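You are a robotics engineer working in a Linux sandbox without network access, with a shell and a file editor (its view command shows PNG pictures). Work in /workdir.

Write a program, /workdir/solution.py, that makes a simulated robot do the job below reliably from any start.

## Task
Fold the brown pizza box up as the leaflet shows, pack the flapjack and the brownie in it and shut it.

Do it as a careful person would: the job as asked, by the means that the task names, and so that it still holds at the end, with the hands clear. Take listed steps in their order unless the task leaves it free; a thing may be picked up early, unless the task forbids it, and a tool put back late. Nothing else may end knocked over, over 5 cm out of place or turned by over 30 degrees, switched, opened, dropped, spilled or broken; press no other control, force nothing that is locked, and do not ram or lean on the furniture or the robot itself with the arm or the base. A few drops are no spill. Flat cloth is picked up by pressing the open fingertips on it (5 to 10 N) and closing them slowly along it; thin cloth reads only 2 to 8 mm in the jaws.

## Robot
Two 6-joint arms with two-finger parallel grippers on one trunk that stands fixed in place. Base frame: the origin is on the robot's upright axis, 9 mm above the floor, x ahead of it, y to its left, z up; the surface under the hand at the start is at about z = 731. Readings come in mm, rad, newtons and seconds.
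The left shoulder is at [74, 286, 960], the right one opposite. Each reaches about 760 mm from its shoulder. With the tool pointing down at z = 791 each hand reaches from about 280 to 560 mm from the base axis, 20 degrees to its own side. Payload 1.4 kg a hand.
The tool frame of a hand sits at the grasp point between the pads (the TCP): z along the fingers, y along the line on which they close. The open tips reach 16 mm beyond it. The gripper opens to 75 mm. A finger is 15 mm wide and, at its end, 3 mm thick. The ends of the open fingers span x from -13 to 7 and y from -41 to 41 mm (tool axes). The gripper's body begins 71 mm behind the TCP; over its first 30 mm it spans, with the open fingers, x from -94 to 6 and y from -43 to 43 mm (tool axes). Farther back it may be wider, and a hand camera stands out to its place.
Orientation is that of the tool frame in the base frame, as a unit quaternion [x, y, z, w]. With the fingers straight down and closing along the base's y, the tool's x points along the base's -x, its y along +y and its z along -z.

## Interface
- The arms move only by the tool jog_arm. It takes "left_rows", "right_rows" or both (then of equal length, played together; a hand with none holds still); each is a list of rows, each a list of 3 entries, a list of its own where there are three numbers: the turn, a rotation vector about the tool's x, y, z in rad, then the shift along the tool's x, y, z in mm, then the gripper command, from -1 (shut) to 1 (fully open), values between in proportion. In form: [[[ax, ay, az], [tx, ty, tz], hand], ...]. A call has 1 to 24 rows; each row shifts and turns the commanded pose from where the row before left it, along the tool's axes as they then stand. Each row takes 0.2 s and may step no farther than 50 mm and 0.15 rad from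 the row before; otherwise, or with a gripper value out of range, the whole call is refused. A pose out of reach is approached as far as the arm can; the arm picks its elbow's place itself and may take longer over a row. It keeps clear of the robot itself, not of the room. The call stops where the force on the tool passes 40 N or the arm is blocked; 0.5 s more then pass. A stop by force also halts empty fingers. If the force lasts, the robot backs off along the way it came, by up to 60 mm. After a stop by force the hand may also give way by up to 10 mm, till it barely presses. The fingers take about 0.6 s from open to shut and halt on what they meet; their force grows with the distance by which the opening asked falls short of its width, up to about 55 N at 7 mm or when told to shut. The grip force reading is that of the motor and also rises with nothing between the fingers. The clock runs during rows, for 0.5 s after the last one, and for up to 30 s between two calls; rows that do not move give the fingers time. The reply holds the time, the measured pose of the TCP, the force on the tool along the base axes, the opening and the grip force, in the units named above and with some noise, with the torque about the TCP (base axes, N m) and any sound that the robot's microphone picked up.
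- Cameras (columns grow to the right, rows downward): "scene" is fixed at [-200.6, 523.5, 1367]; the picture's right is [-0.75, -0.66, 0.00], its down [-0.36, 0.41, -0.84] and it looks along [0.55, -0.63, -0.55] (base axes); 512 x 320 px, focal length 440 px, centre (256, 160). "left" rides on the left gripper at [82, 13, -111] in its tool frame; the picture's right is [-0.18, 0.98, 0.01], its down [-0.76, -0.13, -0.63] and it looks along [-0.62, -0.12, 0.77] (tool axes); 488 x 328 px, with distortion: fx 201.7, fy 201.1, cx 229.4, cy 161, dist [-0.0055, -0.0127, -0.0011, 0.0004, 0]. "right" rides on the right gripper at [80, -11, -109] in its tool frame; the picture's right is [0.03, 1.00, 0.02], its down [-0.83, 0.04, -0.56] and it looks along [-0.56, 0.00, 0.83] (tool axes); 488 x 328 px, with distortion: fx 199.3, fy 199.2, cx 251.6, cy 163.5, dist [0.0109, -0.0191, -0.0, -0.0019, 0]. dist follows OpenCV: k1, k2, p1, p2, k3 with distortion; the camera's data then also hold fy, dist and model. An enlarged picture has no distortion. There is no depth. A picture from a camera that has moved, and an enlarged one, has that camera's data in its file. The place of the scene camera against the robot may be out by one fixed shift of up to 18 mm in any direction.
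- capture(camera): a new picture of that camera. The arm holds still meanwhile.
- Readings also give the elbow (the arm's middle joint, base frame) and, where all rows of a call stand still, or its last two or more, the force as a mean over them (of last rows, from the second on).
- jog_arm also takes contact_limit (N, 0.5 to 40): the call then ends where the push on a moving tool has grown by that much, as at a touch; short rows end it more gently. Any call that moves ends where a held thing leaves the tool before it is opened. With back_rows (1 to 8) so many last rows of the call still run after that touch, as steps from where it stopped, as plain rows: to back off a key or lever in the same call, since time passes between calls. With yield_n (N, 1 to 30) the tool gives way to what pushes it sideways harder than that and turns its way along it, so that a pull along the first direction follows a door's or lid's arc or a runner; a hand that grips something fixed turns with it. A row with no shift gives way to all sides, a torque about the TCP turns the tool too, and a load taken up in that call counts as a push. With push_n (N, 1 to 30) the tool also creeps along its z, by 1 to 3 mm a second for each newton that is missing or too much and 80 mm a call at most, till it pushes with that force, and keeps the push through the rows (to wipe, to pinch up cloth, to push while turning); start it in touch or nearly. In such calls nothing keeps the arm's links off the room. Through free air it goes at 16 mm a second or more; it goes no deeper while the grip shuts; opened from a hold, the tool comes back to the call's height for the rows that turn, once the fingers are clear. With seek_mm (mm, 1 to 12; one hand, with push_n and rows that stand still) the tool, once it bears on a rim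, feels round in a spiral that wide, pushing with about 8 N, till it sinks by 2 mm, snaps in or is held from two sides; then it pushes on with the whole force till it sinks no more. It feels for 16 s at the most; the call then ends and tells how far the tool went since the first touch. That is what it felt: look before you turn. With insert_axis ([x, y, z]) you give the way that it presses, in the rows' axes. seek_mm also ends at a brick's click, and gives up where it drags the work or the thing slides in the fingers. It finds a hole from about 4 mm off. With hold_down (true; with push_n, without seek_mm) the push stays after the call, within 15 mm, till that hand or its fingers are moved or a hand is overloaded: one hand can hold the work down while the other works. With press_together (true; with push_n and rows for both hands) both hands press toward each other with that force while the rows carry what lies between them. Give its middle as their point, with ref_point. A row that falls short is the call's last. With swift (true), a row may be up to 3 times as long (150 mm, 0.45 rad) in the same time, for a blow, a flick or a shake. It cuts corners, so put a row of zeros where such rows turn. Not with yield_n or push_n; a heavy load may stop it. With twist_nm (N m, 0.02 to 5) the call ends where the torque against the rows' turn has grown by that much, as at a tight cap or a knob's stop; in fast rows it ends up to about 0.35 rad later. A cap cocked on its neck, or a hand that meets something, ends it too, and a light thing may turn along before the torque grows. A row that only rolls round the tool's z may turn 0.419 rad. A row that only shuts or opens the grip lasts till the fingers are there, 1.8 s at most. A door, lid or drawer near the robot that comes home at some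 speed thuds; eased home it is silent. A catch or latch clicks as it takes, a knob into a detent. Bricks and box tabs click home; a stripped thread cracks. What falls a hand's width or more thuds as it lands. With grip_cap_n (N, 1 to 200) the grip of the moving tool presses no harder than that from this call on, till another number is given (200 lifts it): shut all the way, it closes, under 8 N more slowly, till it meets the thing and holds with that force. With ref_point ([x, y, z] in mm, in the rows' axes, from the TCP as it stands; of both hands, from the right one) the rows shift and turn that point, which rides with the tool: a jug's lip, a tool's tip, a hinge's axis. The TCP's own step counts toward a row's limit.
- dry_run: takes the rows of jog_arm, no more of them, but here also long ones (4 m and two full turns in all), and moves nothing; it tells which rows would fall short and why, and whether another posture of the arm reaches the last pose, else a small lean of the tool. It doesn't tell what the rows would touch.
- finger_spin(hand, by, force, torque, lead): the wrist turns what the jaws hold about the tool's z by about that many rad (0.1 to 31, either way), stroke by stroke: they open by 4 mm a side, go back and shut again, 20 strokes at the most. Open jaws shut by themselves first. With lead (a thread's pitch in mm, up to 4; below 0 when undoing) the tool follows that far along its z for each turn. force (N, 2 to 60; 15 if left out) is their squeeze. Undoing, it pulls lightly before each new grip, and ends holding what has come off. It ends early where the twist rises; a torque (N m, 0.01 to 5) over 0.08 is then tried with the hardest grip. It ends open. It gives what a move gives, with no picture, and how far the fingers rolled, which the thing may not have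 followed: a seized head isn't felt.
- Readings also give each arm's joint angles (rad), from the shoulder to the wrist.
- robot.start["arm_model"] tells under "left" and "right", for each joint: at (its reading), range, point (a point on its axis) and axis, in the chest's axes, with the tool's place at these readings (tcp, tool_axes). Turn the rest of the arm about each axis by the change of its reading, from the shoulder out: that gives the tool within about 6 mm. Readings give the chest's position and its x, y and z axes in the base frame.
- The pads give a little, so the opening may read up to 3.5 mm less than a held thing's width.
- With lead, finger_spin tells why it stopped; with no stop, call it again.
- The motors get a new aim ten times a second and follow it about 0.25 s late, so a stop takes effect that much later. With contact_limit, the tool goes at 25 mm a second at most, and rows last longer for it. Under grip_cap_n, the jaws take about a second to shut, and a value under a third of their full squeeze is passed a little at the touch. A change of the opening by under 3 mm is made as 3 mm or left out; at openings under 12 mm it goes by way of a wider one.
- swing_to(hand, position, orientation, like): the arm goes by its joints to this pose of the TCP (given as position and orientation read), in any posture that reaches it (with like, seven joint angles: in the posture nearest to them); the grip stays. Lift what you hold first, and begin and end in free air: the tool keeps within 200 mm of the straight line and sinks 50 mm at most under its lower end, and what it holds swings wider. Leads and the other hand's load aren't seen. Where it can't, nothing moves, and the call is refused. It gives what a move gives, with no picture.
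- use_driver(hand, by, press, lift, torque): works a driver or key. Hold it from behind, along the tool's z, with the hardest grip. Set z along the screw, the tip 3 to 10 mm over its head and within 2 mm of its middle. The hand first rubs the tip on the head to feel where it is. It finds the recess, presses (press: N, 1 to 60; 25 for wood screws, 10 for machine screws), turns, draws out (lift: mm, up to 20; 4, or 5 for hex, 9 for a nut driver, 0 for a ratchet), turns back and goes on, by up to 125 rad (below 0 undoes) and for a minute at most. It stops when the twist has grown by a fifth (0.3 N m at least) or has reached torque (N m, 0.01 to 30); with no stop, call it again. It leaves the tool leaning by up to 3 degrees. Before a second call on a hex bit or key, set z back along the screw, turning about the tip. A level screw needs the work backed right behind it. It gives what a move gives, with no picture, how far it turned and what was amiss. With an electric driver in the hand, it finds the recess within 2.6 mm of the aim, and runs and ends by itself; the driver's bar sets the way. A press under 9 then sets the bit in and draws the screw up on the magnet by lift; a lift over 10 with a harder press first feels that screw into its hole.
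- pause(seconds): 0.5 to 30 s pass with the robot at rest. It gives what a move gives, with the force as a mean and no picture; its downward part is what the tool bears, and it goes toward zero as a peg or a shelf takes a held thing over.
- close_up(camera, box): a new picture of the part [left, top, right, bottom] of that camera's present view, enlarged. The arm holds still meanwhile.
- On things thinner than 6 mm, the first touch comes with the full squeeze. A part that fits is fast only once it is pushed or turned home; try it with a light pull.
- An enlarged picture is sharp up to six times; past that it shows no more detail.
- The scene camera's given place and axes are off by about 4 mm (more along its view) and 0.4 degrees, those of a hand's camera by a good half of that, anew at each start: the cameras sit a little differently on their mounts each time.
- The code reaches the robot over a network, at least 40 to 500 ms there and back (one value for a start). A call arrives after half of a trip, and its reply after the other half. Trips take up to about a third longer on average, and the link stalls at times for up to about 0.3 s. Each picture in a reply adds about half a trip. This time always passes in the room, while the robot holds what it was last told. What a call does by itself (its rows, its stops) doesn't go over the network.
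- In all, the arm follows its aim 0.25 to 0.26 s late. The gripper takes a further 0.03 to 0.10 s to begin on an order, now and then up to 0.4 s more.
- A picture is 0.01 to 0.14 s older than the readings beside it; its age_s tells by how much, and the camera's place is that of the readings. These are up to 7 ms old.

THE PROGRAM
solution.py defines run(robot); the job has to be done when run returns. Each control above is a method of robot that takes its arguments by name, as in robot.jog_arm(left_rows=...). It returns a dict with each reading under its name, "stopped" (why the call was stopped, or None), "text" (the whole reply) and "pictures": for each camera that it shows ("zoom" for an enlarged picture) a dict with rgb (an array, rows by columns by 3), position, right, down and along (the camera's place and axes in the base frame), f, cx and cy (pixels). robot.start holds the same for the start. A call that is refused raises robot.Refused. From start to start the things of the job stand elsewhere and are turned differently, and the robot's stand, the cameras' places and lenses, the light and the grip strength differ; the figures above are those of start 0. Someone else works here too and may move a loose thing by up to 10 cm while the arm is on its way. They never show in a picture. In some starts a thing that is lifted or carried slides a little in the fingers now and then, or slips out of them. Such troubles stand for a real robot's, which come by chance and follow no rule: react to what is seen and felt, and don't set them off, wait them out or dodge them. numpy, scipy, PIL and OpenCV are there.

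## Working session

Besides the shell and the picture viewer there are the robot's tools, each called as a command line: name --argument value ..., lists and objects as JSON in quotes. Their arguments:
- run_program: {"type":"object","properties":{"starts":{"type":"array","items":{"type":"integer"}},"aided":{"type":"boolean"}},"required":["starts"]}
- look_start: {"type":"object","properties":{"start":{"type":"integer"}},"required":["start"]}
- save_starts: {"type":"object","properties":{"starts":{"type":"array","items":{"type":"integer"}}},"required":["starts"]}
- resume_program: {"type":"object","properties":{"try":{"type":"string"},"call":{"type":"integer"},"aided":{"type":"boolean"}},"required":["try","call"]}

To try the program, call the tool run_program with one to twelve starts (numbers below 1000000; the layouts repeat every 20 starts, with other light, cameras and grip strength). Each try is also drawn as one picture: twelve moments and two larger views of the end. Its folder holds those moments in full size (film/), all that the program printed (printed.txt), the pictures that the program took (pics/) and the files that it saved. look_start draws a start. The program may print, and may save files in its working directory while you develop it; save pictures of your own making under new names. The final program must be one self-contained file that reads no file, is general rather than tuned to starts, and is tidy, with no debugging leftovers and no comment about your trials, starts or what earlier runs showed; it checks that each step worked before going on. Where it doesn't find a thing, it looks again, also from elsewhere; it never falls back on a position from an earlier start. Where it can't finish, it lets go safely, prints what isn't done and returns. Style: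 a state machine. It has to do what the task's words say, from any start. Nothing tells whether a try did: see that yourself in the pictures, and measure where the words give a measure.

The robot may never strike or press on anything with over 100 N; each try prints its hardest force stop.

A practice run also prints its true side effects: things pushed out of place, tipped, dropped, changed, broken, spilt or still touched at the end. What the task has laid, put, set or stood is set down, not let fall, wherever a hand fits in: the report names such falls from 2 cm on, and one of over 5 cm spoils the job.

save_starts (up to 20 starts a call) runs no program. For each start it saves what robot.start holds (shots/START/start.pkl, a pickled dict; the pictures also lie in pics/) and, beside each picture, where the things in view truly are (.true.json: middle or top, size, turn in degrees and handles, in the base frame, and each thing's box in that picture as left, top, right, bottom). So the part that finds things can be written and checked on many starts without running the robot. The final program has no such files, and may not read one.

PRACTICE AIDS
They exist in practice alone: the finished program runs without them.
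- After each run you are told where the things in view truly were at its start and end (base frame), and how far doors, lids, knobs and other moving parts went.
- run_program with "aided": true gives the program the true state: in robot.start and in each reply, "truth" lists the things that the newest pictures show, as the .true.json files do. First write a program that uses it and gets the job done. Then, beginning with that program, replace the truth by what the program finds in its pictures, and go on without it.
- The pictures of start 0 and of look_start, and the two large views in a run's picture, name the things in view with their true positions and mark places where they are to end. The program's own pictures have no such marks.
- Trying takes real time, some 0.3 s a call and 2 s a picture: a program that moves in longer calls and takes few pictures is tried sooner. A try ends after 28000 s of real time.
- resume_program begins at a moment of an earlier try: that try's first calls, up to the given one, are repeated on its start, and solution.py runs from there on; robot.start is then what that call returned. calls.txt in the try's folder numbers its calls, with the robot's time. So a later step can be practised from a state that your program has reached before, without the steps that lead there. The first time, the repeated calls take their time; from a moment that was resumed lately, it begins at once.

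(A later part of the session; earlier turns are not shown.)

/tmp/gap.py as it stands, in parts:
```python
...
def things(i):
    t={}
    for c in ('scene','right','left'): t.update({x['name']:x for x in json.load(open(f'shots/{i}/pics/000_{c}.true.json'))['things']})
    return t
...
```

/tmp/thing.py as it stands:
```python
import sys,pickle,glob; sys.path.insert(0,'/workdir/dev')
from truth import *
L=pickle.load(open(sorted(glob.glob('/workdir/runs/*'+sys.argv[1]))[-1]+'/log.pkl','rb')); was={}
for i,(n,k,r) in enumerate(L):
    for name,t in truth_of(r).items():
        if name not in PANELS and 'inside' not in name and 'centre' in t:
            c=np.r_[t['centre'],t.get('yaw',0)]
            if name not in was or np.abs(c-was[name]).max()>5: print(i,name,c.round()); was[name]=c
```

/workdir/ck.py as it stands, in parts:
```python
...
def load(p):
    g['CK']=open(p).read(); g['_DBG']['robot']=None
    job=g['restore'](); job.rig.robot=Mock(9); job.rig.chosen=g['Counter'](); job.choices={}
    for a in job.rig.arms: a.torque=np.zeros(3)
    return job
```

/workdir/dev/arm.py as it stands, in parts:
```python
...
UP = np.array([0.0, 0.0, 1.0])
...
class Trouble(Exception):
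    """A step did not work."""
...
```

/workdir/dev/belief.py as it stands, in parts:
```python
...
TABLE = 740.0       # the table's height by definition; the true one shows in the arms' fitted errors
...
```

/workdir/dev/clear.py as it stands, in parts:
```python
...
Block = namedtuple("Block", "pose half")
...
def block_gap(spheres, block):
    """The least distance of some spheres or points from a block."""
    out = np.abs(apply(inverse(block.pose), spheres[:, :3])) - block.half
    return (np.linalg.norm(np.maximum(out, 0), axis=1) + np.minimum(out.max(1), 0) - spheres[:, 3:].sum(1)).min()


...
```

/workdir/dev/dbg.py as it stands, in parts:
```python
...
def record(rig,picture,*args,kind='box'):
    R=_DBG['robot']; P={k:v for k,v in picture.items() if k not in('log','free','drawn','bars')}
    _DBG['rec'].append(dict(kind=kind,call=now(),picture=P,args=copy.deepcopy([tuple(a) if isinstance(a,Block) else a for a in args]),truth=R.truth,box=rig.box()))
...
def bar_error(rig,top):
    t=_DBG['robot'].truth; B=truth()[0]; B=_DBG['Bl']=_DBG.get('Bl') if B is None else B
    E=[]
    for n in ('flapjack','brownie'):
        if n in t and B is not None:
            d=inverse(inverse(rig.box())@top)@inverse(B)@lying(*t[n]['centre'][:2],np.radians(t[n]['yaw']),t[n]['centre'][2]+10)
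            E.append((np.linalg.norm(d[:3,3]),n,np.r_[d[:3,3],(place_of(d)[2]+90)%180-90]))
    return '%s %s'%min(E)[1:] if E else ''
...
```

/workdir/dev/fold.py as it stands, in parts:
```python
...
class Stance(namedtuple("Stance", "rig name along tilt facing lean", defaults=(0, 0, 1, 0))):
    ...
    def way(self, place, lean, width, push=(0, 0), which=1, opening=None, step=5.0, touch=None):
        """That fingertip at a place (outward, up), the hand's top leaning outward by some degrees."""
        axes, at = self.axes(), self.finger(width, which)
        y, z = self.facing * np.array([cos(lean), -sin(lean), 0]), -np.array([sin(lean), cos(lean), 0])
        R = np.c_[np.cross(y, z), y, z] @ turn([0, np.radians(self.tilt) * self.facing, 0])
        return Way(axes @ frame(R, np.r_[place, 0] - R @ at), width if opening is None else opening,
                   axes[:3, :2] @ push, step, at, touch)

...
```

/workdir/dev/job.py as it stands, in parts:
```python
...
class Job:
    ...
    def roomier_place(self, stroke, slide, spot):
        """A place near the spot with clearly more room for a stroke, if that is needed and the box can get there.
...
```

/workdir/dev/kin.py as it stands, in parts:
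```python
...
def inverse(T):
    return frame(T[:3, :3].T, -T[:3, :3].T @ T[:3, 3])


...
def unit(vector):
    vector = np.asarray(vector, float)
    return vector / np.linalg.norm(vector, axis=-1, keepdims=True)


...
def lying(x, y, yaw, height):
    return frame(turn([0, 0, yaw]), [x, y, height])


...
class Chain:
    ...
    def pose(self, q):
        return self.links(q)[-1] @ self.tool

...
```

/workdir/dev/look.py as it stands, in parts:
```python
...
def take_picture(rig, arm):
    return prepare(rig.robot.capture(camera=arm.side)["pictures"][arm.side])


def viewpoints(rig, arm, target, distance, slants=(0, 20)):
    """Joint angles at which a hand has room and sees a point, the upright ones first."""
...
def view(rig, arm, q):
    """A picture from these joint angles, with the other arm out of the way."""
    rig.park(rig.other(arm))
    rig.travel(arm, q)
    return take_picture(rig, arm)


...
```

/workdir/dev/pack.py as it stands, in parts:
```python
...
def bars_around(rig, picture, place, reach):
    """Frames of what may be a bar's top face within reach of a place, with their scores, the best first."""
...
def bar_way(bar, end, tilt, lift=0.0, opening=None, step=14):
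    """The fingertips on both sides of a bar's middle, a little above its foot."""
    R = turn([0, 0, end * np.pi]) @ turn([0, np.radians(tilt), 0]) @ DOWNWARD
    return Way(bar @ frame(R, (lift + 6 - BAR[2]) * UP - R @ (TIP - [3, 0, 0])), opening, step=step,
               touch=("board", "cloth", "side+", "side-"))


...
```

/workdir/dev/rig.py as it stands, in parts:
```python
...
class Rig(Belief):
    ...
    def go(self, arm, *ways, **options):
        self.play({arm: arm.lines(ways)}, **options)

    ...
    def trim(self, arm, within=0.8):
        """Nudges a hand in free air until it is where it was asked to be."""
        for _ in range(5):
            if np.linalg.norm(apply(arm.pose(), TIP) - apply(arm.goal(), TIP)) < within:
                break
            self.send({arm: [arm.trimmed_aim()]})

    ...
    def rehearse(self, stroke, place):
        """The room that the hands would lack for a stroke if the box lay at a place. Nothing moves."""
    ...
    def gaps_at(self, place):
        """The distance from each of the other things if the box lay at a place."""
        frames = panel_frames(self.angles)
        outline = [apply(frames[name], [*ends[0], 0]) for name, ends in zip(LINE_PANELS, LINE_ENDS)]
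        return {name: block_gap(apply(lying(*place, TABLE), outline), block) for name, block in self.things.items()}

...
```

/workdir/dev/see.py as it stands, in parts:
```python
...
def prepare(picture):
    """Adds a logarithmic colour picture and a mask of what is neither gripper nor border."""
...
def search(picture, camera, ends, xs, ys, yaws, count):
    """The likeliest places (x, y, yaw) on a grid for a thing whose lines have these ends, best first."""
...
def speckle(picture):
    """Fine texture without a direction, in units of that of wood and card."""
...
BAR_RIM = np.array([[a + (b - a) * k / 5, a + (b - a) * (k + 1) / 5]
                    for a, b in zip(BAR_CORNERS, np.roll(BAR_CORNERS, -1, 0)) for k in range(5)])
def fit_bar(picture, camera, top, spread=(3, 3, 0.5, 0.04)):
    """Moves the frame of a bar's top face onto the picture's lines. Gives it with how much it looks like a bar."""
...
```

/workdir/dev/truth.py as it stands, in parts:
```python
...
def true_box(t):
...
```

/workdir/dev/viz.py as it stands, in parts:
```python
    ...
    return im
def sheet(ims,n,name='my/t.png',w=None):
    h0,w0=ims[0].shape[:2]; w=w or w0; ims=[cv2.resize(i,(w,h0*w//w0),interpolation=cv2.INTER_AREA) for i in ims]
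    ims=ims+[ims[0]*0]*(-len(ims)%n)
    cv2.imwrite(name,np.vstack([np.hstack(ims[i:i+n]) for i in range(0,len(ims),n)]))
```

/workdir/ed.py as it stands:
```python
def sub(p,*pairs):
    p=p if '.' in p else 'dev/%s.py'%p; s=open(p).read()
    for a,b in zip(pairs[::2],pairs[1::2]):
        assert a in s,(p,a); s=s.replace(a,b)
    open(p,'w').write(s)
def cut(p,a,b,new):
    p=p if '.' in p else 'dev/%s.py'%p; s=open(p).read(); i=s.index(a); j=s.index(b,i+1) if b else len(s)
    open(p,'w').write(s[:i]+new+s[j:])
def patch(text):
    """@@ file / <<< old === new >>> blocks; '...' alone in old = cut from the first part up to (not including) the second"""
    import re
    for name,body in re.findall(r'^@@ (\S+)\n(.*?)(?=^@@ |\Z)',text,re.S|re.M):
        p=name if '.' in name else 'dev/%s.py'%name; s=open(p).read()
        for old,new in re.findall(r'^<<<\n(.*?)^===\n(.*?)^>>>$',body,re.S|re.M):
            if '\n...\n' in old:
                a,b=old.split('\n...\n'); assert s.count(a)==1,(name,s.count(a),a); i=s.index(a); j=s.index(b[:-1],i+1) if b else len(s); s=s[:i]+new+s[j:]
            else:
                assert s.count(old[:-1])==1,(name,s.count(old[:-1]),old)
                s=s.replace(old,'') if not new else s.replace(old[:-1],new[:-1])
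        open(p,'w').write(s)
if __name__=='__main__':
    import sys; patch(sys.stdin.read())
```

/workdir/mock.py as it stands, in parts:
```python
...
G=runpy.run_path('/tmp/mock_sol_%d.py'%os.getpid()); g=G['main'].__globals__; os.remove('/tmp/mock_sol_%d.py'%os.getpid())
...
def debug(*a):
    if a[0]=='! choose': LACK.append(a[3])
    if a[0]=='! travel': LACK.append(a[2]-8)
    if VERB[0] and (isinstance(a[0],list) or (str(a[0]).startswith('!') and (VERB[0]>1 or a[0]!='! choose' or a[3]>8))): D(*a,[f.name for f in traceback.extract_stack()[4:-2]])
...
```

View /workdir/runs/070_start30/film.png

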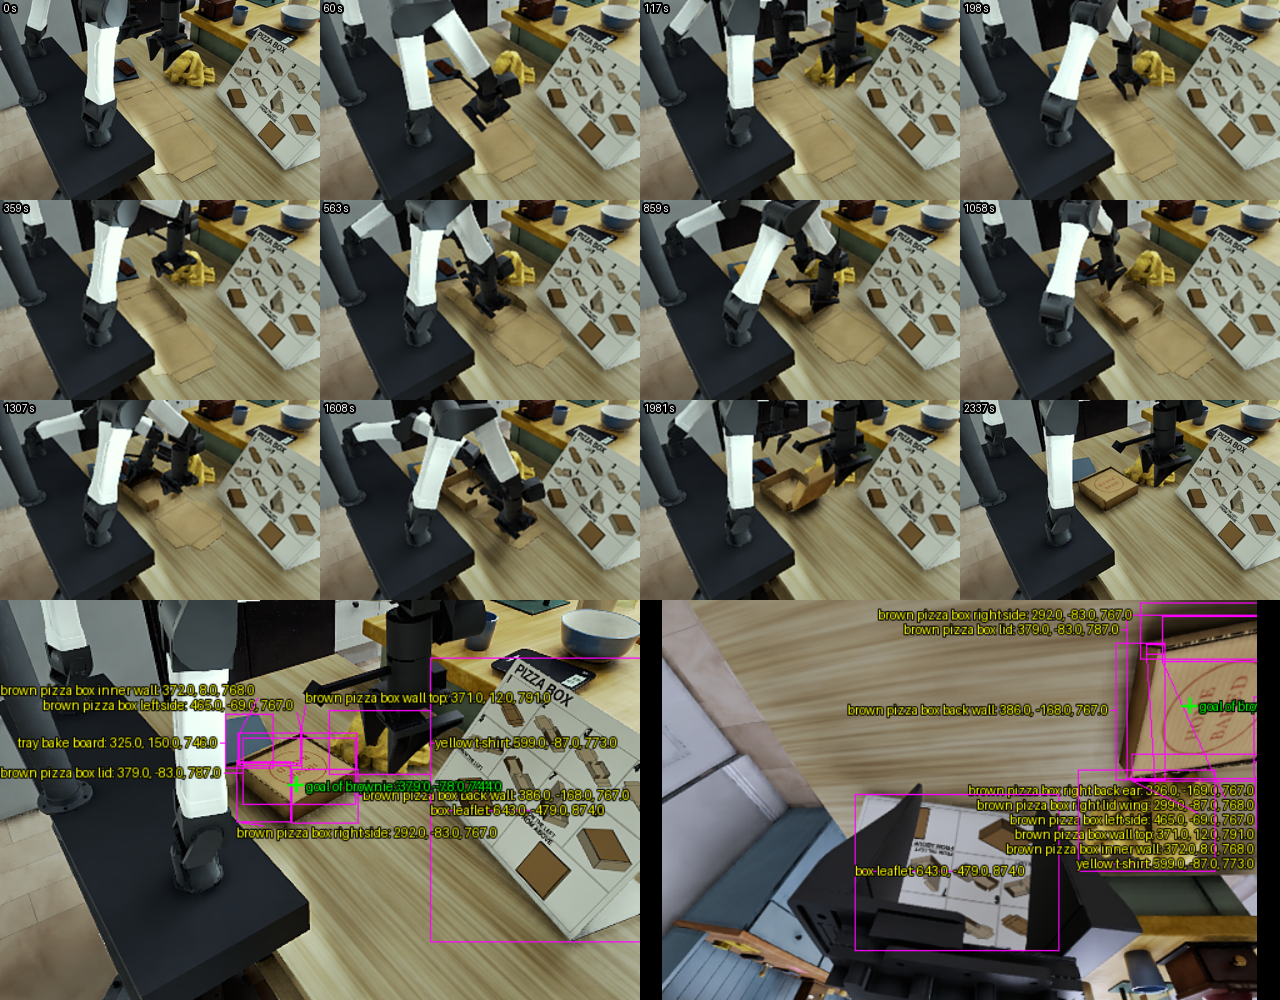

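```bash
cd /workdir && cat > /tmp/mknear.py <<'E'
import sys,glob; sys.path.insert(0,'/workdir/dev')
from pack import *
from truth import *
import pickle
D=[]
for d in sorted(sum((glob.glob('runs/%s_*'%a) for a in sys.argv[2:]),[])):
    last={}; B=None
    for f in sorted(glob.glob(d+'/rec*.pkl')):
        for r in pickle.load(open(f,'rb')):
            t=r.get('truth') or {}
            if 'floor' in t: B=true_box(t)[0]
            for n in('flapjack','brownie'):
                if n in t: last[n]=t[n]
            if r['kind']=='bars':
                cam,place,reach,board=r['args']
                bars={n:r['box']@inverse(B)@lying(*x['centre'][:2],np.radians(x['yaw']),x['centre'][2]+10) for n,x in last.items()}
                D.append(dict(s=d[-2:],call=r['call'],P=r['picture'],cam=cam,place=place,reach=reach,board=board,bars=bars))
pickle.dump(D,open(sys.argv[1],'wb')); print(len(D),sum(d['reach']<100 for d in D))
E
python3 /tmp/mknear.py my/near.pkl 070; grep -h "\] bar " runs/070_start{26,28,30,31,34,37,40,43,45,52}/debug.txt | sed 's/\[ */[/g' | awk '{for(i=1;i<=NF;i++) if($i=="brownie"||$i=="flapjack") printf "%s%s ",substr($i,1,1),$(i-1)}'; echo; cat > /tmp/v.py <<'E'
import sys; sys.path.insert(0,'/workdir/dev')
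from pack import *
import pickle
D=pickle.load(open('my/near.pkl','rb')); ims=[]
for d in D:
    if (d['s'],d['call']) in (('49',1369),('49',1372)):
        P=prepare(d['P']); n,b=min(d['bars'].items(),key=lambda nb:np.linalg.norm(nb[1][:2,3]-d['place'][:2])); fit_bar(P,d['cam'],b); print(n,P['bars'][-1][1].mean(),P['bars'][-1][2:])
        ims.append(np.hstack([P['rgb'][...,::-1],np.repeat(np.uint8(np.clip(60*speckle(P),0,255))[...,None],3,2)]))
cv2.imwrite('my/t.png',np.vstack(ims))
E
python3 /tmp/v.py
```

```text
385 228
f0.83 b0.85 b0.64 f0.89 f0.93 b0.71 f0.91 b0.69 f0.92 b0.79 f0.92 b0.7 b0.39 b0.83 f0.54 f0.96 f0.64 b0.36 b0.78 b0.32 f0.61 b0.36 b0.89 f0.97 b0.36 b0.69 b0.4 b0.82 b0.38 b0.28 f0.85 f0.67 b0.34 b0.87 f0.91 b0.78 f0.88 b0.35 b0.46 b0.35 b0.83 f0.89 f0.28 b0.7 f0.91 b0.78 f0.93 b0.65 f0.93 b0.67 f0.93 b0.72 b0.53 b0.66 f0.8 f0.74 b0.6 b0.71 f0.94 b0.7 b0.37 b0.36 b0.36 b0.49 b0.51 b0.16 b0.59 b0.83 f0.99 f0.89 b0.73 f0.65 b0.42 b0.69 f0.57 f0.91 f0.28 f0.36 f0.36 f0.35 b0.43 b0.69 f0.57 f0.9 b0.23 b0.37 b0.63 b0.56 b0.76 f0.96 f0.84 b0.7 b0.71 f0.86 b0.77 f0.57 f0.82 b0.37 b0.83 b0.31 f0.58 b0.33 b0.33 b0.34 b0.53 b0.45 b0.33 b0.58 b0.65 f0.45 f0.95 b0.34 b0.59 f0.71 b0.27 b0.22 b0.21 b0.78 b0.78 f0.79 b0.24 b0.22 b0.31 b0.22 b0.23 b0.21 b0.33 f0.78 b0.24 b0.26 b0.38 b0.83 b0.73 b0.75 b0.29 f0.77 f0.91 b0.64 
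brownie 0.6634961900487204 (np.float32(-0.16062884), np.float32(0.7748654))
flapjack 0.8111235586635919 (np.float32(-0.10852694), np.float32(0.8797987))
```

View /workdir/my/t.png

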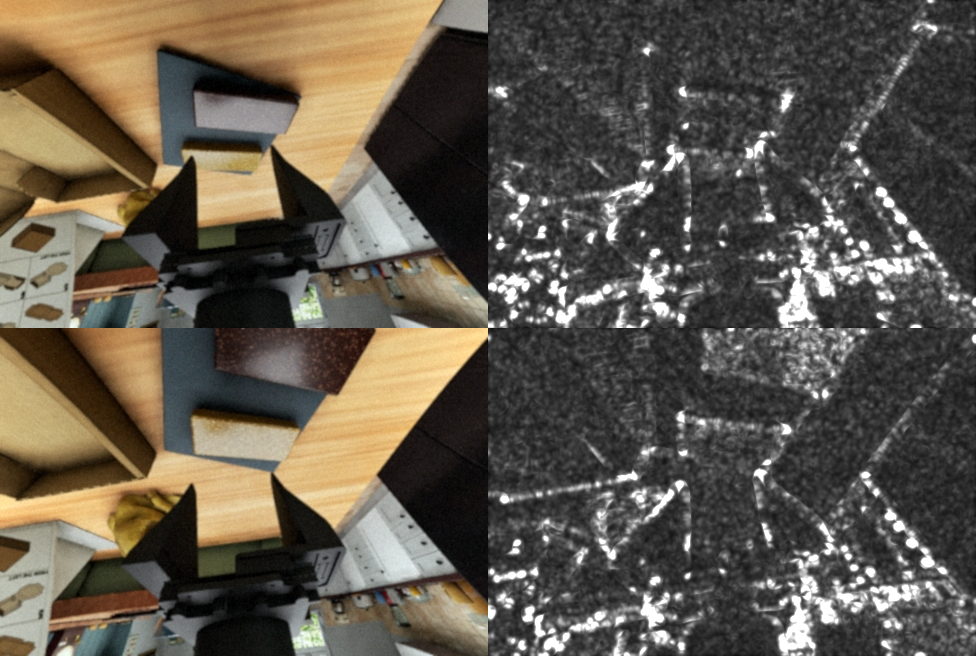

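```bash
cd /workdir && cat > /tmp/nr.py <<'E'
import sys; sys.path.insert(0,'/workdir/dev')
from pack import *
import pickle
D=pickle.load(open('my/near.pkl','rb')); out=[]; k=int(sys.argv[1]); n49=0
for i,d in enumerate(D):
    if d['s']=='49' and d['call']>1500 or i%2!=k: continue
    P=prepare(d['P']); off=np.arange(-d['reach'],d['reach']+1,4.)
    pl=search(P,d['cam'],BAR_RIM+(TABLE+27)*UP,d['place'][0]+off,d['place'][1]+off,np.radians(np.arange(0,180,4.)),d['reach']//8)
    for x,y,a in pl: fit_bar(P,d['cam'],lying(x,y,a,TABLE+20+(10 if block_gap(np.array([[x,y,TABLE]]),Block(*d['board']))<0 else 3)))
    out.append((i,P['bars']))
pickle.dump(out,open('/tmp/nr%d.pkl'%k,'wb'))
E
export OMP_NUM_THREADS=1; python3 /tmp/nr.py 0 & python3 /tmp/nr.py 1; wait; cat > /tmp/nr2.py <<'E'
import sys; sys.path.insert(0,'/workdir/dev')
from pack import *
import pickle
np.set_printoptions(precision=2,suppress=True,linewidth=200)
D=pickle.load(open('my/near.pkl','rb')); O=sum((pickle.load(open('/tmp/nr%d.pkl'%k,'rb')) for k in(0,1)),[]); T=[];F=[]
for i,cs in O:
    d=D[i]
    if d['reach']>100: continue
    ob=np.degrees(np.arccos(unit(d['cam'][:3,3]-d['place'])[2])); best={}
    for M,m,red,rough in cs:
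        lab='false'
        for nm,b in d['bars'].items():
            e=inverse(b)@M
            if abs(e[0,3])<13 and abs(e[1,3])<10 and abs(e[1,0])<.12: lab=nm
        s=m.mean()*np.clip(rough/1.8,0,1)*np.clip(3+red/.08,0,1)
        if s>best.get(lab,[0])[0]: best[lab]=[s,m.mean(),m.reshape(4,5).mean(1).min(),red,rough,ob,int(d['s']),d['call'],np.linalg.norm(M[:3,3]-d['place'])]
    for k,v in best.items(): (F if k=='false' else T).append(v)
T=np.array(T);F=np.array(F); T=T[T[:,-1]<25]
for lo,hi in((0,12),(12,25),(25,50)):
    t=T[(T[:,5]>=lo)&(T[:,5]<hi)]; print('true',lo,len(t)); print(np.percentile(t[:,:6],(0,5,25,50),0))
    t=F[(F[:,5]>=lo)&(F[:,5]<hi)]; print('false',lo,len(t)); print(np.percentile(t[:,:6],(50,95,100),0))
print(F[F[:,0]>.55])
E
python3 /tmp/nr2.py
```

```text
true 0 24
[[ 0.53  0.66  0.14 -0.03  1.38  1.93]
 [ 0.58  0.69  0.39 -0.01  1.42  2.07]
 [ 0.69  0.75  0.58  0.05  1.58  2.68]
 [ 0.79  0.82  0.66  0.15  2.35  3.16]]
false 0 27
[[0.46 0.67 0.41 0.02 1.21 2.97]
 [0.78 0.78 0.59 0.18 2.76 3.41]
 [0.81 0.81 0.61 0.21 3.56 3.44]]
true 12 3
[[ 0.45  0.69  0.43 -0.1   1.17 16.96]
 [ 0.47  0.69  0.44 -0.1   1.21 17.01]
 [ 0.55  0.71  0.49 -0.06  1.37 17.21]
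 [ 0.65  0.73  0.55 -0.02  1.57 17.46]]
false 12 6
[[ 0.4   0.57  0.4   0.02  1.13 17.59]
 [ 0.53  0.74  0.53  0.16  1.9  20.51]
 [ 0.54  0.75  0.53  0.2   1.93 20.64]]
true 25 91
[[ 0.2   0.55  0.01 -0.17  0.64 33.04]
 [ 0.23  0.59  0.07 -0.15  0.69 33.63]
 [ 0.36  0.68  0.34 -0.12  0.88 34.4 ]
 [ 0.65  0.81  0.57 -0.09  1.47 34.81]]
false 25 106
[[ 0.34  0.6   0.24 -0.09  0.98 34.84]
 [ 0.66  0.71  0.51  0.04  1.88 36.3 ]
 [ 0.78  0.88  0.71  0.09  2.12 40.01]]
[[   0.69    0.69    0.34   -0.13    1.92   33.3    26.   1543.     51.46]
 [   0.66    0.7     0.28   -0.12    1.71   34.47   26.   1615.     27.75]
 [   0.7     0.7     0.36   -0.13    1.94   33.24   26.   1683.     54.01]
 [   0.67    0.67    0.55    0.16    1.94    2.     30.   1284.     23.41]
 [   0.75    0.75    0.55    0.19    2.11    1.93   30.   1374.     22.38]
 [   0.78    0.79    0.41   -0.1     1.78   34.6    31.   1485.     17.87]
 [   0.57    0.67    0.52   -0.03    1.53   35.73   34.   1405.     27.63]
 [   0.61    0.62    0.37    0.21    1.77    3.04   34.   1477.     24.44]
 [   0.56    0.56    0.38    0.13    2.9     2.68   37.   1416.     22.12]
 [   0.77    0.77    0.52   -0.01    2.07    3.37   40.   1342.     18.38]
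 [   0.81    0.81    0.61   -0.02    1.82    2.98   49.   1450.      1.93]
 [   0.71    0.71    0.21   -0.12    1.89   33.94   26.   1546.     14.35]
 [   0.69    0.69    0.53   -0.12    1.91   33.04   26.   1754.     51.67]
 [   0.78    0.78    0.61    0.05    3.56    2.75   28.   1476.     16.83]
 [   0.78    0.78    0.48    0.13    2.42    2.81   28.   1612.     21.1 ]
 [   0.61    0.72    0.5    -0.01    1.53    2.68   30.   1205.     35.77]
 [   0.57    0.66    0.06   -0.02    1.54   35.03   34.   1552.     51.77]
 [   0.57    0.67    0.37   -0.06    1.53   34.78   37.   1485.     46.12]
 [   0.61    0.72    0.38    0.01    1.53    2.94   40.   1351.     51.52]
 [   0.65    0.65    0.34    0.02    1.87   35.     43.   1798.     28.65]
 [   0.6     0.68    0.4     0.04    1.59    3.22   45.   1505.     21.92]
 [   0.61    0.61    0.41    0.12    1.8     2.67   52.   1268.     16.19]]
```

```bash
cd /workdir && grep -B14 -A8 "missed the bar" runs/070_start31/debug.txt | grep -v look | cut -c1-190; echo; grep -h "near bar\|grip  " runs/070_*/debug.txt | cut -c1-150 | sed 's/box.*tip/tip/' | head -44
```

```text
[1307] near bar 0.91 flapjack [ 0.6  0.3  0.5 -0.1]
[1323] grip  box [-3. -5. -0.] tilt 0 tip [ 67.1 218.7  14.9] err [-0.2 -0.2 -0.8] F [ 1. -1.  3.] w 50.5
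[1345] seen [371. -42.   8.] top 90(81) inner 90(98) flap 58(61) wing- 99(101)
[1345] == pack 2 t=2423
[1356] bar [408.1 -36.8] 0.88 flapjack [-0.3  1.4  0.8 -0.2]
[1359] bar [320.1  75.3] 0.35 brownie [  10.3 -115.6    7.2  -89.8]
[1362] bar [313.   76.8] 0.46 brownie [   0.7 -114.6    7.4   89. ]
[1365] bar [329.1  75.9] 0.35 brownie [  18.8 -114.3    7.2   89.9]
[1371] bar [321.1 191.5] 0.83 brownie [-0.3  1.6  0.7  0.4]
[1371] ! choose  [(0, 0, 0)] 0.0
[1374] near bar 0.83 brownie [-1.1  1.3  1.1  0. ]
[1388] grip  box [-2. -3. -0.] tilt 0 tip [-15.9 243.3  13.8] err [-1.2  1.2 -1.5] F [ 0. -0.  3.] w 0.0
[1388] ! TROUBLE the fingers have missed the bar ['pack', 'work', 'pack_bar']
[1388] == pack 3 t=2501
[1389] ! reset left [ -3. -24. -15.  12.  -2.  -4.]
[1390] ! reset left [-2. -1. -1.  0. -0. -1.]
[1391] ! reset right [ -1. -21.  19.   7.   4.   7.]
[1402] seen [371. -41.   8.] top 90(81) inner 90(98) flap 55(61)
[1419] bar [407.8 -36.7] 0.89 flapjack [ 0.5  0.3  0.7 -0.2]

[1410] near bar 0.7 brownie [-0.1  1.3 -0.  -0.2]
[1434] grip  tip [-20.2 194.5  13.4] err [-1.9  2.3 -1.7] F [ 4. -3. -1.] w 48.4
[1482] near bar 0.87 flapjack [ 0.1 -0.2 -0.6 -0.2]
[1506] grip  tip [ 76.7 219.5  14.6] err [ 0.4  0.1 -0.7] F [ 5. -2. -1.] w 49.9
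[1549] near bar 0.69 brownie [-18.3   0.8  -0.4  -0.5]
[1573] grip  tip [-33.7  19.5   6.7] err [ 0.3  1.6 -1.5] F [ 5. -9. -0.] w 47.2
[1618] near bar 0.73 brownie [ 1.   0.8 -0.2 -0.6]
[1644] grip  tip [-31.3 -13.3   4.6] err [ 0.1  2.3 -3.3] F [ 6. -9. -1.] w 48.8
[1689] near bar 0.68 brownie [-10.    0.2  -0.9  -0.2]
[1715] grip  tip [-33.8  15.9   6. ] err [ 0.6  3.5 -2.3] F [-1.  1. -2.] w 48.0
[1481] near bar 0.91 flapjack [-0.9  1.2 -0.4  0.1]
[1497] grip  tip [ 75.4 211.5  15. ] err [-1.4  0.7 -0.3] F [-2.  1.  3.] w 50.3
[1544] near bar 0.8 brownie [-1.1  0.6  0.   0.1]
[1560] grip  tip [ -6.4 244.7  15.3] err [-0.9 -0.9  0. ] F [-2.  1.  2.] w 48.0
[1210] near bar 0.79 brownie [2.1 1.5 1.1 0.4]
[1236] grip  tip [ 14.8 205.4  13.5] err [ 0.4  1.4 -1.1] F [-2.  2. -1.] w 47.9
[1299] near bar 0.79 flapjack [0.2 2.5 0.5 0.4]
[1325] grip  tip [-77.9 235.9  14.2] err [ 0.2 -0.3 -1.3] F [-1.  2. -2.] w 50.7
[1307] near bar 0.91 flapjack [ 0.6  0.3  0.5 -0.1]
[1323] grip  tip [ 67.1 218.7  14.9] err [-0.2 -0.2 -0.8] F [ 1. -1.  3.] w 50.5
[1374] near bar 0.83 brownie [-1.1  1.3  1.1  0. ]
[1388] grip  tip [-15.9 243.3  13.8] err [-1.2  1.2 -1.5] F [ 0. -0.  3.] w 0.0
[1431] near bar 0.72 brownie [ 1.9 -0.6  0.9  0.8]
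[1441] grip  tip [ 54.9 231.9  12.8] err [-1.6 -1.5 -2.6] F [-0. -0.  2.] w 47.5
[1488] near bar 0.6 brownie [-15.6   0.8   0.2  -0. ]
[1504] grip  tip [-33.9  13.1   8.7] err [-0.8 -1.  -0.2] F [-1.  1.  2.] w 47.5
[1549] near bar 0.81 brownie [1.7 0.3 0.7 0.4]
[1563] grip  tip [-35.6 -14.4   7.7] err [-1.3 -0.1 -0.5] F [0. 1. 2.] w 47.7
[1411] near bar 0.81 brownie [-0.2  1.8  2.  -0. ]
[1437] grip  tip [  3.3 201.4  11.3] err [-1.7  1.1 -4.1] F [ 5. -2. -1.] w 48.3
[1486] near bar 0.83 flapjack [-4.  -1.4  1.7 -0. ]
[1512] grip  tip [ 75.1 228.4  13.7] err [-0.4 -1.2 -1.8] F [-3.  1. -1.] w 49.7
[1335] near bar 0.83 brownie [1.4 0.4 1.  0.5]
[1353] grip  tip [ 44.2 263.9  13.6] err [ 0.  -0.7 -1.2] F [ 4. -2. -1.] w 47.7
[1425] near bar 0.89 flapjack [-1.   0.4  0.2 -0.5]
[1443] grip  tip [-37.6 270.3  15.3] err [-0.9  1.  -0.7] F [-0.  1. -2.] w 50.6
[1214] near bar 0.79 flapjack [0.5 0.7 0.2 0.1]
[1224] grip  tip [-57.7 201.7  15.8] err [-0.1  0.8 -0.6] F [-3.  2.  2.] w 50.6
[1282] near bar 0.86 brownie [-0.8  2.2  1.1 -0.3]
[1300] grip  tip [ 15.5 255.6  15.3] err [ 0.5  0.1 -0. ] F [-1.  0. -2.] w 47.5
[1801] near bar 0.87 flapjack [ 3.   2.  -0.3  0.5]
[1827] grip  tip [-52.  200.9  14.7] err [-0.5  1.3 -1.1] F [ 1. -0. -1.] w 50.1
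[1873] near bar 0.82 brownie [1.5 0.1 0.4 0. ]
[1899] grip  tip [ 30.4 209.9  12.8] err [-1.7  2.4 -1.6] F [-0. -1. -1.] w 47.0
```

```bash
cd /workdir && python3 /tmp/thing.py 070_start31 | grep brownie; sed -n 1372,1390p runs/070_start31/calls.txt | cut -c1-100; grep -n "def pack_bar" -A45 dev/pack.py | sed -n 24,45p
```

```text
0 brownie [319. 189. 767. -95.]
1376 brownie [393. 199. 767. -94.]
1443 brownie [389. 199. 829. -95.]
1445 brownie [353.  15. 831. 145.]
1447 brownie [334. -53. 773.  99.]
1459 brownie [336. -54. 762.  98.]
1506 brownie [334. -53. 823.  98.]
1508 brownie [336. -66. 770.  99.]
1520 brownie [337. -65. 760.  99.]
1565 brownie [334. -64. 823.  99.]
1567 brownie [331. -52. 770.  98.]
1579 brownie [333. -50. 760.  98.]
1372 2476.0 s dry_run
1373 2481.2 s jog_arm
1374 2481.7 s capture
1375 2482.4 s dry_run
1376 2484.2 s jog_arm
1377 2484.7 s dry_run
1378 2486.1 s jog_arm
1379 2486.6 s dry_run
1380 2487.9 s jog_arm
1381 2488.4 s dry_run
1382 2489.7 s jog_arm
1383 2490.2 s dry_run
1384 2491.5 s jog_arm
1385 2491.9 s dry_run
1386 2494.2 s jog_arm
1387 2494.6 s dry_run
1388 2500.8 s jog_arm
1389 2504.6 s jog_arm
1390 2505.8 s swing_to
89-    tilt, end, turned = rig.choose(arm, plan, list(product((0, 4, 8, 12, -8, 18, 24, -20), (0, 1), (0, 1))))
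90-    rig.hover(arm, bar_way(bar, end, tilt, 0, FULL_OPEN), 80)
91-    picture = take_picture(rig, arm)
92-    record(rig, picture, arm.pose() @ arm.lens, bar, kind='bar')  #DEV
93-    bar, score = fit_bar(picture, arm.pose() @ arm.lens, bar, (1, 2.5, 0.5, 0.02))
94-    debug('near bar', round(score, 2), bar_error(rig, bar))  #DEV
95-    if score < 0.3:
96-        raise Trouble("the bar is no longer there")
97-    rig.go(arm, bar_way(bar, end, tilt, 22, 68))
98-    rig.trim(arm, 1.5)
99-    rig.go(arm, bar_way(bar, end, tilt, 0, step=4))
100-    rig.trim(arm, 1.5)
101-    rig.go(arm, bar_way(bar, end, tilt, 0, 0, 50), rest=5, grip_cap_n=SOFT_GRIP)
102-    tell(rig, 'grip', arm)  #DEV
103-    if abs(arm.width - BAR[1]) > 7:
104-        raise Trouble("the fingers have missed the bar")
105-    arm.holding = True
106-    try:
107-        rig.go(arm, bar_way(bar, end, tilt, 8, step=4), over(bar, end, tilt))
108-        set_down(goal(turned))
109-    except Trouble:
110-        rig.wait(2)
```

```bash
cd /workdir && cat ck.py; cat > /tmp/c38.py <<'E'
import sys; sys.path.insert(0,'/workdir')
from ck import *
from functools import partial
job=load('runs/070_start38/sides_275.ck'); rig=job.rig
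print(job.nearest,{n:(b.pose[:3,3].round(),np.round(b.half),round(np.degrees(np.arctan2(b.pose[1,0],b.pose[0,0])))) for n,b in rig.things.items()},rig.gaps_at(rig.places[-1]))
st=partial(g['bend_over'],rig,'side-',*g['GRIPS']['side-'],147,60)
for yaw in(-12,-4,4):
  for y in(-160,-180,-200,-220):
    o=[]
    for x in(350,360,370,380):
        p=np.array([x,y,np.radians(yaw)]); G=rig.gaps_at(p)
        o.append('%2.0f %2.0f %s'%(rig.rehearse(st,p),rig.rehearse(partial(g['carry_box'],rig,p),rig.places[-1]),' '.join('%s%3.0f'%(k[0],v) for k,v in G.items())))
    print(yaw,y,' | '.join(o),flush=True)
E
OMP_NUM_THREADS=1 python3 /tmp/c38.py
```

```text
"""load(path) -> job from a checkpoint, with the mock's physics"""
from mock import *
def load(p):
    g['CK']=open(p).read(); g['_DBG']['robot']=None
    job=g['restore'](); job.rig.robot=Mock(9); job.rig.chosen=g['Counter'](); job.choices={}
    for a in job.rig.arms: a.torque=np.zeros(3)
    return job
118.96759946116242 {'cloth': (array([598., -81., 740.]), array([109.,  98.,  45.]), 63), 'leaflet': (array([ 593., -533.,  843.]), array([ 60, 210, 153]), -20), 'board': (array([346., 133., 740.]), array([96., 85., 30.]), 8)} {'cloth': np.float64(12.044648024918397), 'leaflet': np.float64(60.89226100120973), 'board': np.float64(17.657507618012446)}
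-12 -160 17  0 c 13 l 66 b -2 |  8  0 c  5 l 57 b -0 |  3  0 c  1 l 47 b  1 |  2  0 c -8 l 38 b  2
-12 -180 17  0 c  9 l 59 b 18 |  8  0 c  4 l 50 b 19 |  2  0 c -4 l 41 b 21 |  2  0 c-12 l 31 b 22
-12 -200 17  0 c  5 l 53 b 38 |  8  0 c -4 l 43 b 39 |  2  0 c-10 l 34 b 41 |  2  0 c-16 l 24 b 42
-12 -220 17  0 c  2 l 46 b 58 |  9  0 c -5 l 36 b 59 |  2  0 c-11 l 27 b 60 |  2  0 c-20 l 18 b 62
-4 -160 17  0 c 17 l 30 b  2 |  3  0 c  9 l 21 b  3 |  2  0 c  4 l 11 b  4 |  1  0 c -4 l  2 b  6
-4 -180 17  0 c 16 l 23 b 22 |  3  0 c  7 l 14 b 23 |  2  0 c  3 l  4 b 24 |  1  0 c -5 l -2 b 26
-4 -200 17  0 c 15 l 16 b 41 |  2  0 c  6 l  7 b 43 |  2  0 c  2 l -1 b 44 |  1  0 c -6 l -6 b 45
-4 -220 17  0 c 14 l 10 b 61 |  2  0 c  5 l  0 b 63 |  2  0 c -0 l -5 b 64 |  1  0 c -8 l -9 b 65
4 -160  1  0 c 21 l -1 b  8 |  1  0 c 11 l -6 b 10 |  1  0 c  4 l-11 b 11 |  1  0 c -1 l-15 b 12
4 -180  2  0 c 22 l -5 b 28 |  1  0 c 12 l -9 b 29 |  1  0 c  5 l-14 b 31 |  1  0 c  1 l-19 b 32
4 -200  2  0 c 24 l -8 b 48 |  1  0 c 14 l-13 b 49 |  1  0 c  7 l-17 b 51 |  1  0 c  3 l-22 b 52
4 -220  2  0 c 25 l-11 b 68 |  1  0 c 16 l-16 b 69 |  1  0 c  9 l-21 b 70 |  1  0 c  2 l-25 b 72
```

```bash
cd /workdir && python3 ed.py <<'E'
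@@ pack
<<<
    """Looks closely at what may be a bar. Gives the frame of its top face if it is one."""
...
def find_bars(
===
    """Looks closely at what may be a bar, from straight above and then askew, since it may glare.
    Gives the frame of its top face if it is one."""
    for nth, slants in enumerate(((-15, 0), (0, -25), (-25, -15))):
        aim = top[:3, 3]
        for q in islice(viewpoints(rig, rig.left, aim, 200, slants), nth, nth + 1):
            seen, score = bars_around(rig, view(rig, rig.left, q), aim, 48)[0]
            debug('bar', seen[:2, 3], round(score, 2), bar_error(rig, seen))  #DEV
            if score > 0.55 and np.linalg.norm(seen[:3, 3] - aim) < 25:
                return seen
            if score < 0.28 + 0.1 * nth:
                return None
            top = seen if score > 0.45 else top
    return None


>>>
<<<
    picture = take_picture(rig, arm)
    record(rig, picture, arm.pose() @ arm.lens, bar, kind='bar')  #DEV
...
    rig.go(arm, bar_way(bar, end, tilt, 0, step=4))
===
    bar = seen_again()
    rig.go(arm, bar_way(bar, end, tilt, 22, 68))
    rig.trim(arm, 1.5)
    seen_again()
>>>
<<<
    def set_down(top):
===
    def seen_again():
        picture = take_picture(rig, arm)
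        record(rig, picture, arm.pose() @ arm.lens, bar, kind='bar')  #DEV
        top, score = fit_bar(picture, arm.pose() @ arm.lens, bar, (1, 2.5, 0.5, 0.02))
        debug('near bar', round(score, 2), bar_error(rig, top))  #DEV
        if score < 0.25:
            raise Trouble("the bar is no longer there")
        return top

    def set_down(top):
>>>
@@ rig
<<<
    def can_slide(self, to):
...
    def cramp(
===
    def squeeze(self, to):
        """How much too near the box would come to the other things on its way to a place. Cloth gives way."""
        gaps = [self.gaps_at(place) for place in np.linspace(self.places[-1], to, 5)]
        return sum(max(min(gap, 8) - later[name] for later in gaps).clip(0) * (0.5 if name == "cloth" else 1)
                   for name, gap in gaps[0].items())

>>>
@@ job
<<<
        best, least, tried = None, rig.rehearse(stroke, here) - 3, [here]
===
        worth = 3 if self.strokes["move", self.state] < EASY_MOVES else 9
        best, least, tried = None, rig.rehearse(stroke, here) - worth, [here]
>>>
<<<
            if new and place[0] > self.nearest + 55 and rig.can_slide(place):
                tried.append(place)
                lack = rig.rehearse(stroke, place)
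===
            if new and place[0] > self.nearest + 55 and rig.squeeze(place) < min(least - 1, 8):
                tried.append(place)
                lack = rig.rehearse(stroke, place) + rig.squeeze(place)
>>>
<<<
        place = self.roomier_place(stroke, slide, spot) if self.strokes["move", self.state] < MOST_MOVES else None
===
        place = self.roomier_place(stroke, slide, spot)
>>>
<<<
MOST_TURNS = 16
MOST_MOVES = 4
===
MOST_TURNS = 24
EASY_MOVES = 4
>>>
E
for s in 26 31 40 52 ; do echo "-- $s"; grep -v "look" runs/070_start$s/debug.txt | grep -B2 "TROUBLE" | cut -c1-60,170-330 | grep -v "^--"; done; for s in 26 28 30 31 34 37 40 43 45 49 52; do echo -n "$s: "; grep "== " runs/070_start$s/debug.txt | awk '{n[$3]=$4; if(!($3 in o)){o[$3]=++k; nm[k]=$3}} END{for(i=1;i<=k;i++) printf "%s %d, ", nm[i], n[nm[i]]}'; tail -1 runs/070_start$s/debug.txt; done
```

```text
-- 26
[607] == front_wall 2 t=1208
[607] ! choose  [('inner', 0, -10, 1, 0)] 2.4
[638] ! TROUBLE a move was cut short: stopped in row 11 (rigd pose is now the measured one ['front_wall', 'pry', 'work', 'pry_up', 'go', 'play', 'send']
[945] ! choose  (('wing+', 25, 0, 1, 5), ((-45, -195), 140, 
[951] ! dry left hand would fall short: row 23 (row 23: the 
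[951] ! TROUBLE a hand would come too near to the robot ['li
[1060] == lid_edges 6 t=1959
[1060] ! choose  [('wing-', 0, 0, 1, 0)] 0.0
[1073] ! TROUBLE a move was cut short: stopped in row 1 (rigd pose is now the measured one ['lid_edges', '<genexpr>', 'stands', 'pry', 'work', 'pry_up', 'go', 'play', 'send']
-- 31
[86] == sides 1 t=171
[86] ! choose  [('side+', 0, 0, 1, 0)] 0.0
[113] ! TROUBLE a move was cut short: stopped in row 9 (righ pose is now the measured one ['sides', '<genexpr>', 'stands', 'pry', 'work', 'pry_up', 'go', 'play', 'send']
[480] ! choose  ((90, 34), ((0, -55), -140, 0, -1)) 1.6
[504] ! dry left hand would fall short: row 1 (row 1: the ar
[504] ! TROUBLE a hand would come too near to the robot ['ea
[1374] near bar 0.83 brownie [-1.1  1.3  1.1  0. ]
[1388] grip  box [-2. -3. -0.] tilt 0 tip [-15.9 243.3  13.8
[1388] ! TROUBLE the fingers have missed the bar ['pack', 'w
-- 40
[74] == sides 1 t=149
[74] ! choose  [('side+', 0, 0, 1, 0)] 0.0
[99] ! TROUBLE a move was cut short: stopped in row 8 (rightpose is now the measured one ['sides', '<genexpr>', 'stands', 'pry', 'work', 'pry_up', 'go', 'play', 'send']
[1028] ! place bend_over [372. -43.   4.] None 14.0 31
[1028] ! choose  None 17.0
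[1028] ! TROUBLE the hands have no room to work ['lid_edges'
-- 52
[82] == sides 1 t=141
[82] ! choose  [('side+', 0, 0, 1, 0)] 0.0
[105] ! TROUBLE a move was cut short: stopped in row 8 (righ pose is now the measured one ['sides', '<genexpr>', 'stands', 'pry', 'work', 'pry_up', 'go', 'play', 'send']
[500] pry inner 0.67 -0/66/13/1 0.23 1.03 -0/66/0/-5 | 0/45/
[525] pry inner 0.94 1/64/8/-1 0.50 1.03 1/64/0/-5 | 1/45/8/
[552] ! TROUBLE a move was cut short: stopped in row 12 (rigd pose is now the measured one ['front_wall', 'pry', 'work', 'pry_up', 'go', 'play', 'send']
[1356] bar [254.3 195.8] 0.21 brownie [-3.1 13.4  0.3 11.2]
[1359] bar [247.5 193.7] 0.33 brownie [-1.   6.6  0.7 -0.5]
[1359] ! TROUBLE one bar is not to be seen ['pack', 'find_ba
26: survey 1, sides 7, ears 5, front_wall 4, inner_wall 5, lid_edges 11, back_wall 3, pack 6, shut 2, [1849] end t=3070 wall=3397 cpu=223
28: survey 1, sides 8, ears 6, front_wall 4, inner_wall 7, lid_edges 8, back_wall 3, pack 3, shut 2, [1698] end t=2391 wall=2772 cpu=184
30: survey 1, sides 6, ears 6, front_wall 4, inner_wall 3, lid_edges 7, back_wall 3, pack 3, shut 2, [1472] end t=2337 wall=2543 cpu=123
31: survey 1, sides 6, ears 6, front_wall 4, inner_wall 5, lid_edges 8, back_wall 3, pack 6, shut 2, [1685] end t=2977 wall=3227 cpu=146
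34: survey 1, sides 6, ears 6, front_wall 5, inner_wall 4, lid_edges 10, back_wall 3, pack 3, shut 3, [1703] end t=2238 wall=2656 cpu=151
37: survey 1, sides 9, ears 6, front_wall 3, inner_wall 4, lid_edges 9, back_wall 3, pack 3, shut 2, [1559] end t=2556 wall=2958 cpu=164
40: survey 1, sides 6, ears 6, front_wall 3, inner_wall 3, lid_edges 9, back_wall 3, pack 3, shut 2, [1439] end t=2542 wall=2851 cpu=163
43: survey 1, sides 6, ears 6, front_wall 5, inner_wall 4, lid_edges 13, back_wall 3, pack 3, shut 3, [2128] end t=2919 wall=3398 cpu=331
45: survey 1, sides 6, ears 6, front_wall 4, inner_wall 4, lid_edges 8, back_wall 3, pack 3, shut 3, [1654] end t=2299 wall=2658 cpu=143
49: survey 1, sides 6, ears 6, front_wall 4, inner_wall 6, lid_edges 8, back_wall 3, pack 13, [2192] end t=3486 wall=3651 cpu=281
52: survey 1, sides 6, ears 5, front_wall 3, inner_wall 4, lid_edges 7, back_wall 3, pack 5, shut 2, [1608] end t=2370 wall=2700 cpu=150
```

```bash
cd /workdir && for s in 26 28 30 31 34 37 40 43 45 52; do echo "-- $s"; sed -n '/== shut 1/,$p' runs/070_start$s/debug.txt | grep "seen\|home\|pushed" | cut -c1-150 | sed 's/ box .*F/ F/' ; done; for s in 43 30; do grep "pinched\|\] F \|sound" runs/070_start$s/debug.txt | cut -c1-160| sed 's/ box .*F/ F/'; done;  grep -h "seen" runs/070_start*/debug.txt | grep -o "\] wing[+-] [0-9]*([0-9]*)" | awk -F'[ (]' '$3>70{printf "%s(%s ",$3,$4}'
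```

```text
-- 26
[1820] pushed 90 75 99 99 99 F [-3.  7.  0.] w 0.0
[1831] home 90 92 89 99 99 F [-6. -5. 10.] w 74.9
[1846] seen [373. -83.   4.] top 90(82) inner 90(97) back 91(90) lid 90(92) flap 70(88) back ear+ 81(86) back ear- 76(90) wing- 91(99)
-- 28
[1669] pushed 90 71 98 95 100 F [-7. 10. -1.] w 0.0
[1680] home 90 92 88 95 100 F [-5. -2.  7.] w 74.9
[1695] seen [360. -78.   4.] top 90(82) inner 90(97) back 89(90) lid 92(92) flap 85(88) back ear+ 82(90) back ear- 84(90)
-- 30
[1443] pushed 90 72 98 97 96 F [-8. 12. -0.] w 0.0
[1454] home 88 95 85 96 96 F [-5. -2.  6.] w 75.1
[1469] seen [374. -73.   5.] top 90(80) inner 90(98) back 89(88) lid 91(95) flap 85(85) back ear+ 79(90) back ear- 79(90) wing- 91(96)
-- 31
[1656] pushed 90 75 100 102 101 F [-5.  8. -2.] w 0.0
[1667] home 90 92 89 102 101 F [-6. -4.  8.] w 75.0
[1682] seen [372. -38.   8.] top 90(81) inner 90(98) back 88(90) lid 92(92) flap 92(88) back ear+ 79(90)
-- 34
[1598] seen [365. -79.   4.] top 90(81) inner 90(98) lid 15(20) flap 50(58) side+ 88(91)
[1674] pushed 90 76 103 101 97 F [-4.  9.  1.] w 0.0
[1685] home 88 95 85 101 97 F [-1. -1.  7.] w 74.9
[1700] seen [366. -72.   4.] top 90(81) inner 90(98) back 91(88) lid 90(95) flap 68(85) back ear+ 84(90) back ear- 82(90) wing- 103(97)
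-- 37
[1530] pushed 90 74 102 102 96 F [-6.  9. -2.] w 0.0
[1541] home 90 92 88 102 96 F [-3. -3.  8.] w 75.0
[1556] seen [371. -78.   4.] top 90(81) inner 90(98) back 91(90) lid 91(92) flap 68(88) back ear+ 84(90) wing- 104(96)
-- 40
[1410] pushed 90 73 103 92 101 F [-6.  8. -1.] w 0.0
[1421] home 90 92 88 92 101 F [-5. -3.  8.] w 75.0
[1436] seen [372. -37.   5.] top 90(81) inner 90(98) back 91(90) lid 90(92) flap 70(88) back ear+ 84(90) back ear- 77(90)
-- 43
[2002] pushed 89 74 103 96 101 F [-9. 10. -2.] w 0.0
[2013] home 87 89 98 96 100 F [-4. -2. 12.] w 75.0
[2033] seen [363. -80.   1.] back 82(87) lid 92(88) flap 41(90) back ear+ 81(89) wing+ 91(96) back ear- 82(89)
[2099] pushed 87 87 90 96 100 F [-9.  9.  1.] w 0.0
[2110] home 88 95 85 96 100 F [-5. -3. 10.] w 75.0
[2125] seen [358. -74.  -1.] back 87(88) lid 94(95) flap 79(85) back ear+ 78(89) wing+ 91(96) back ear- 77(89) wing- 90(100)
-- 45
[1557] seen [369. -80.   4.] top 90(81) inner 90(98) side+ 90(92)
[1625] pushed 90 74 104 98 97 F [-7. 11.  0.] w 0.0
[1636] home 88 95 85 98 97 F [-6. -1.  7.] w 75.0
[1651] seen [368. -70.   5.] top 90(81) inner 90(98) back 89(88) lid 91(95) flap 85(85) wing- 103(97)
-- 52
[1579] pushed 90 73 102 98 97 F [-6.  8. -2.] w 0.0
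[1590] home 88 95 85 98 97 F [-7. -3.  8.] w 74.6
[1605] seen [352. -54.   5.] top 90(82) inner 90(97) back 89(88) lid 91(95) flap 87(85) back ear+ 81(90) back ear- 82(90) wing- 102(97)
[942] pinched 90 47 123 87 87 90 90 F [-5.  7.  4.] w 12.9
[952] F 21 -3 90 69 107 88 88 90 90 F [-2.  2. 24.] w 12.3
[952] F 21 -8 90 69 107 88 88 90 90 F [-2.  2. 24.] w 12.3
[954] F 21 -4 90 69 109 88 88 90 90 F [-6.  5. 25.] w 10.1
[956] F 21 0 90 69 109 88 88 90 90 F [ 1. -3. 21.] w 13.2
[958] F 27 -3 90 69 108 88 88 90 90 F [-5.  5. 30.] w 12.9
[958] F 27 -8 90 69 108 88 88 90 90 F [-5.  5. 30.] w 12.9
[962] F 27 -4 90 72 108 88 88 90 90 F [-7.  6. 32.] w 8.7
[964] ! sound click, click
[964] F 27 0 90 90 90 89 89 90 90 F [ 2. -4. 28.] w 12.9
[1827] grip  F [ 1. -0. -1.] w 50.1
[1899] grip  F [-0. -1. -1.] w 47.0
[1961] upright 90 32 nan 96 101 F [ 5. -6. -4.] w 75.0
[1965] eased 90 74 57 96 101 F [-3. -2. -1.] w 75.0
[2002] pushed 89 74 103 96 101 F [-9. 10. -2.] w 0.0
[2007] pressed 87 84 100 96 101 F [-5. -7. 10.] w 75.0
[2013] home 87 89 98 96 100 F [-4. -2. 12.] w 75.0
[2056] upright 87 87 90 96 100 F [ 4. -5. -4.] w 75.0
[2062] eased 87 88 90 96 100 F [-5. -2.  0.] w 75.0
[2099] pushed 87 87 90 96 100 F [-9.  9.  1.] w 0.0
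[2104] pressed 87 92 88 96 100 F [-4. -4.  4.] w 75.0
[2110] home 88 95 85 96 100 F [-5. -3. 10.] w 75.0
[774] pinched 90 52 121 nan 88 90 90 F [-3.  5.  2.] w 12.6
[782] F 21 -3 90 70 107 88 88 90 90 F [-0. -1. 23.] w 12.2
[784] F 21 -8 90 69 108 88 88 90 90 F [-5.  4. 24.] w 13.3
[788] F 21 -4 90 67 113 88 88 90 90 F [ 2. -4. 19.] w 9.5
[790] ! sound click, click
[790] F 21 0 90 81 98 89 89 90 90 F [ 3. -5. 20.] w 13.6
[1236] grip  F [-2.  2. -1.] w 47.9
[1325] grip  F [-1.  2. -2.] w 50.7
[1398] upright 90 31 nan 97 96 F [  5. -10.  -3.] w 75.1
[1404] eased 90 74 58 97 96 F [-2. -2. -2.] w 75.1
[1443] pushed 90 72 98 97 96 F [-8. 12. -0.] w 0.0
[1448] pressed 89 83 99 97 96 F [-6. -5.  8.] w 74.8
[1454] home 88 95 85 96 96 F [-5. -2.  6.] w 75.1
96(96) 96(96) 91(96) 100(101) 
```

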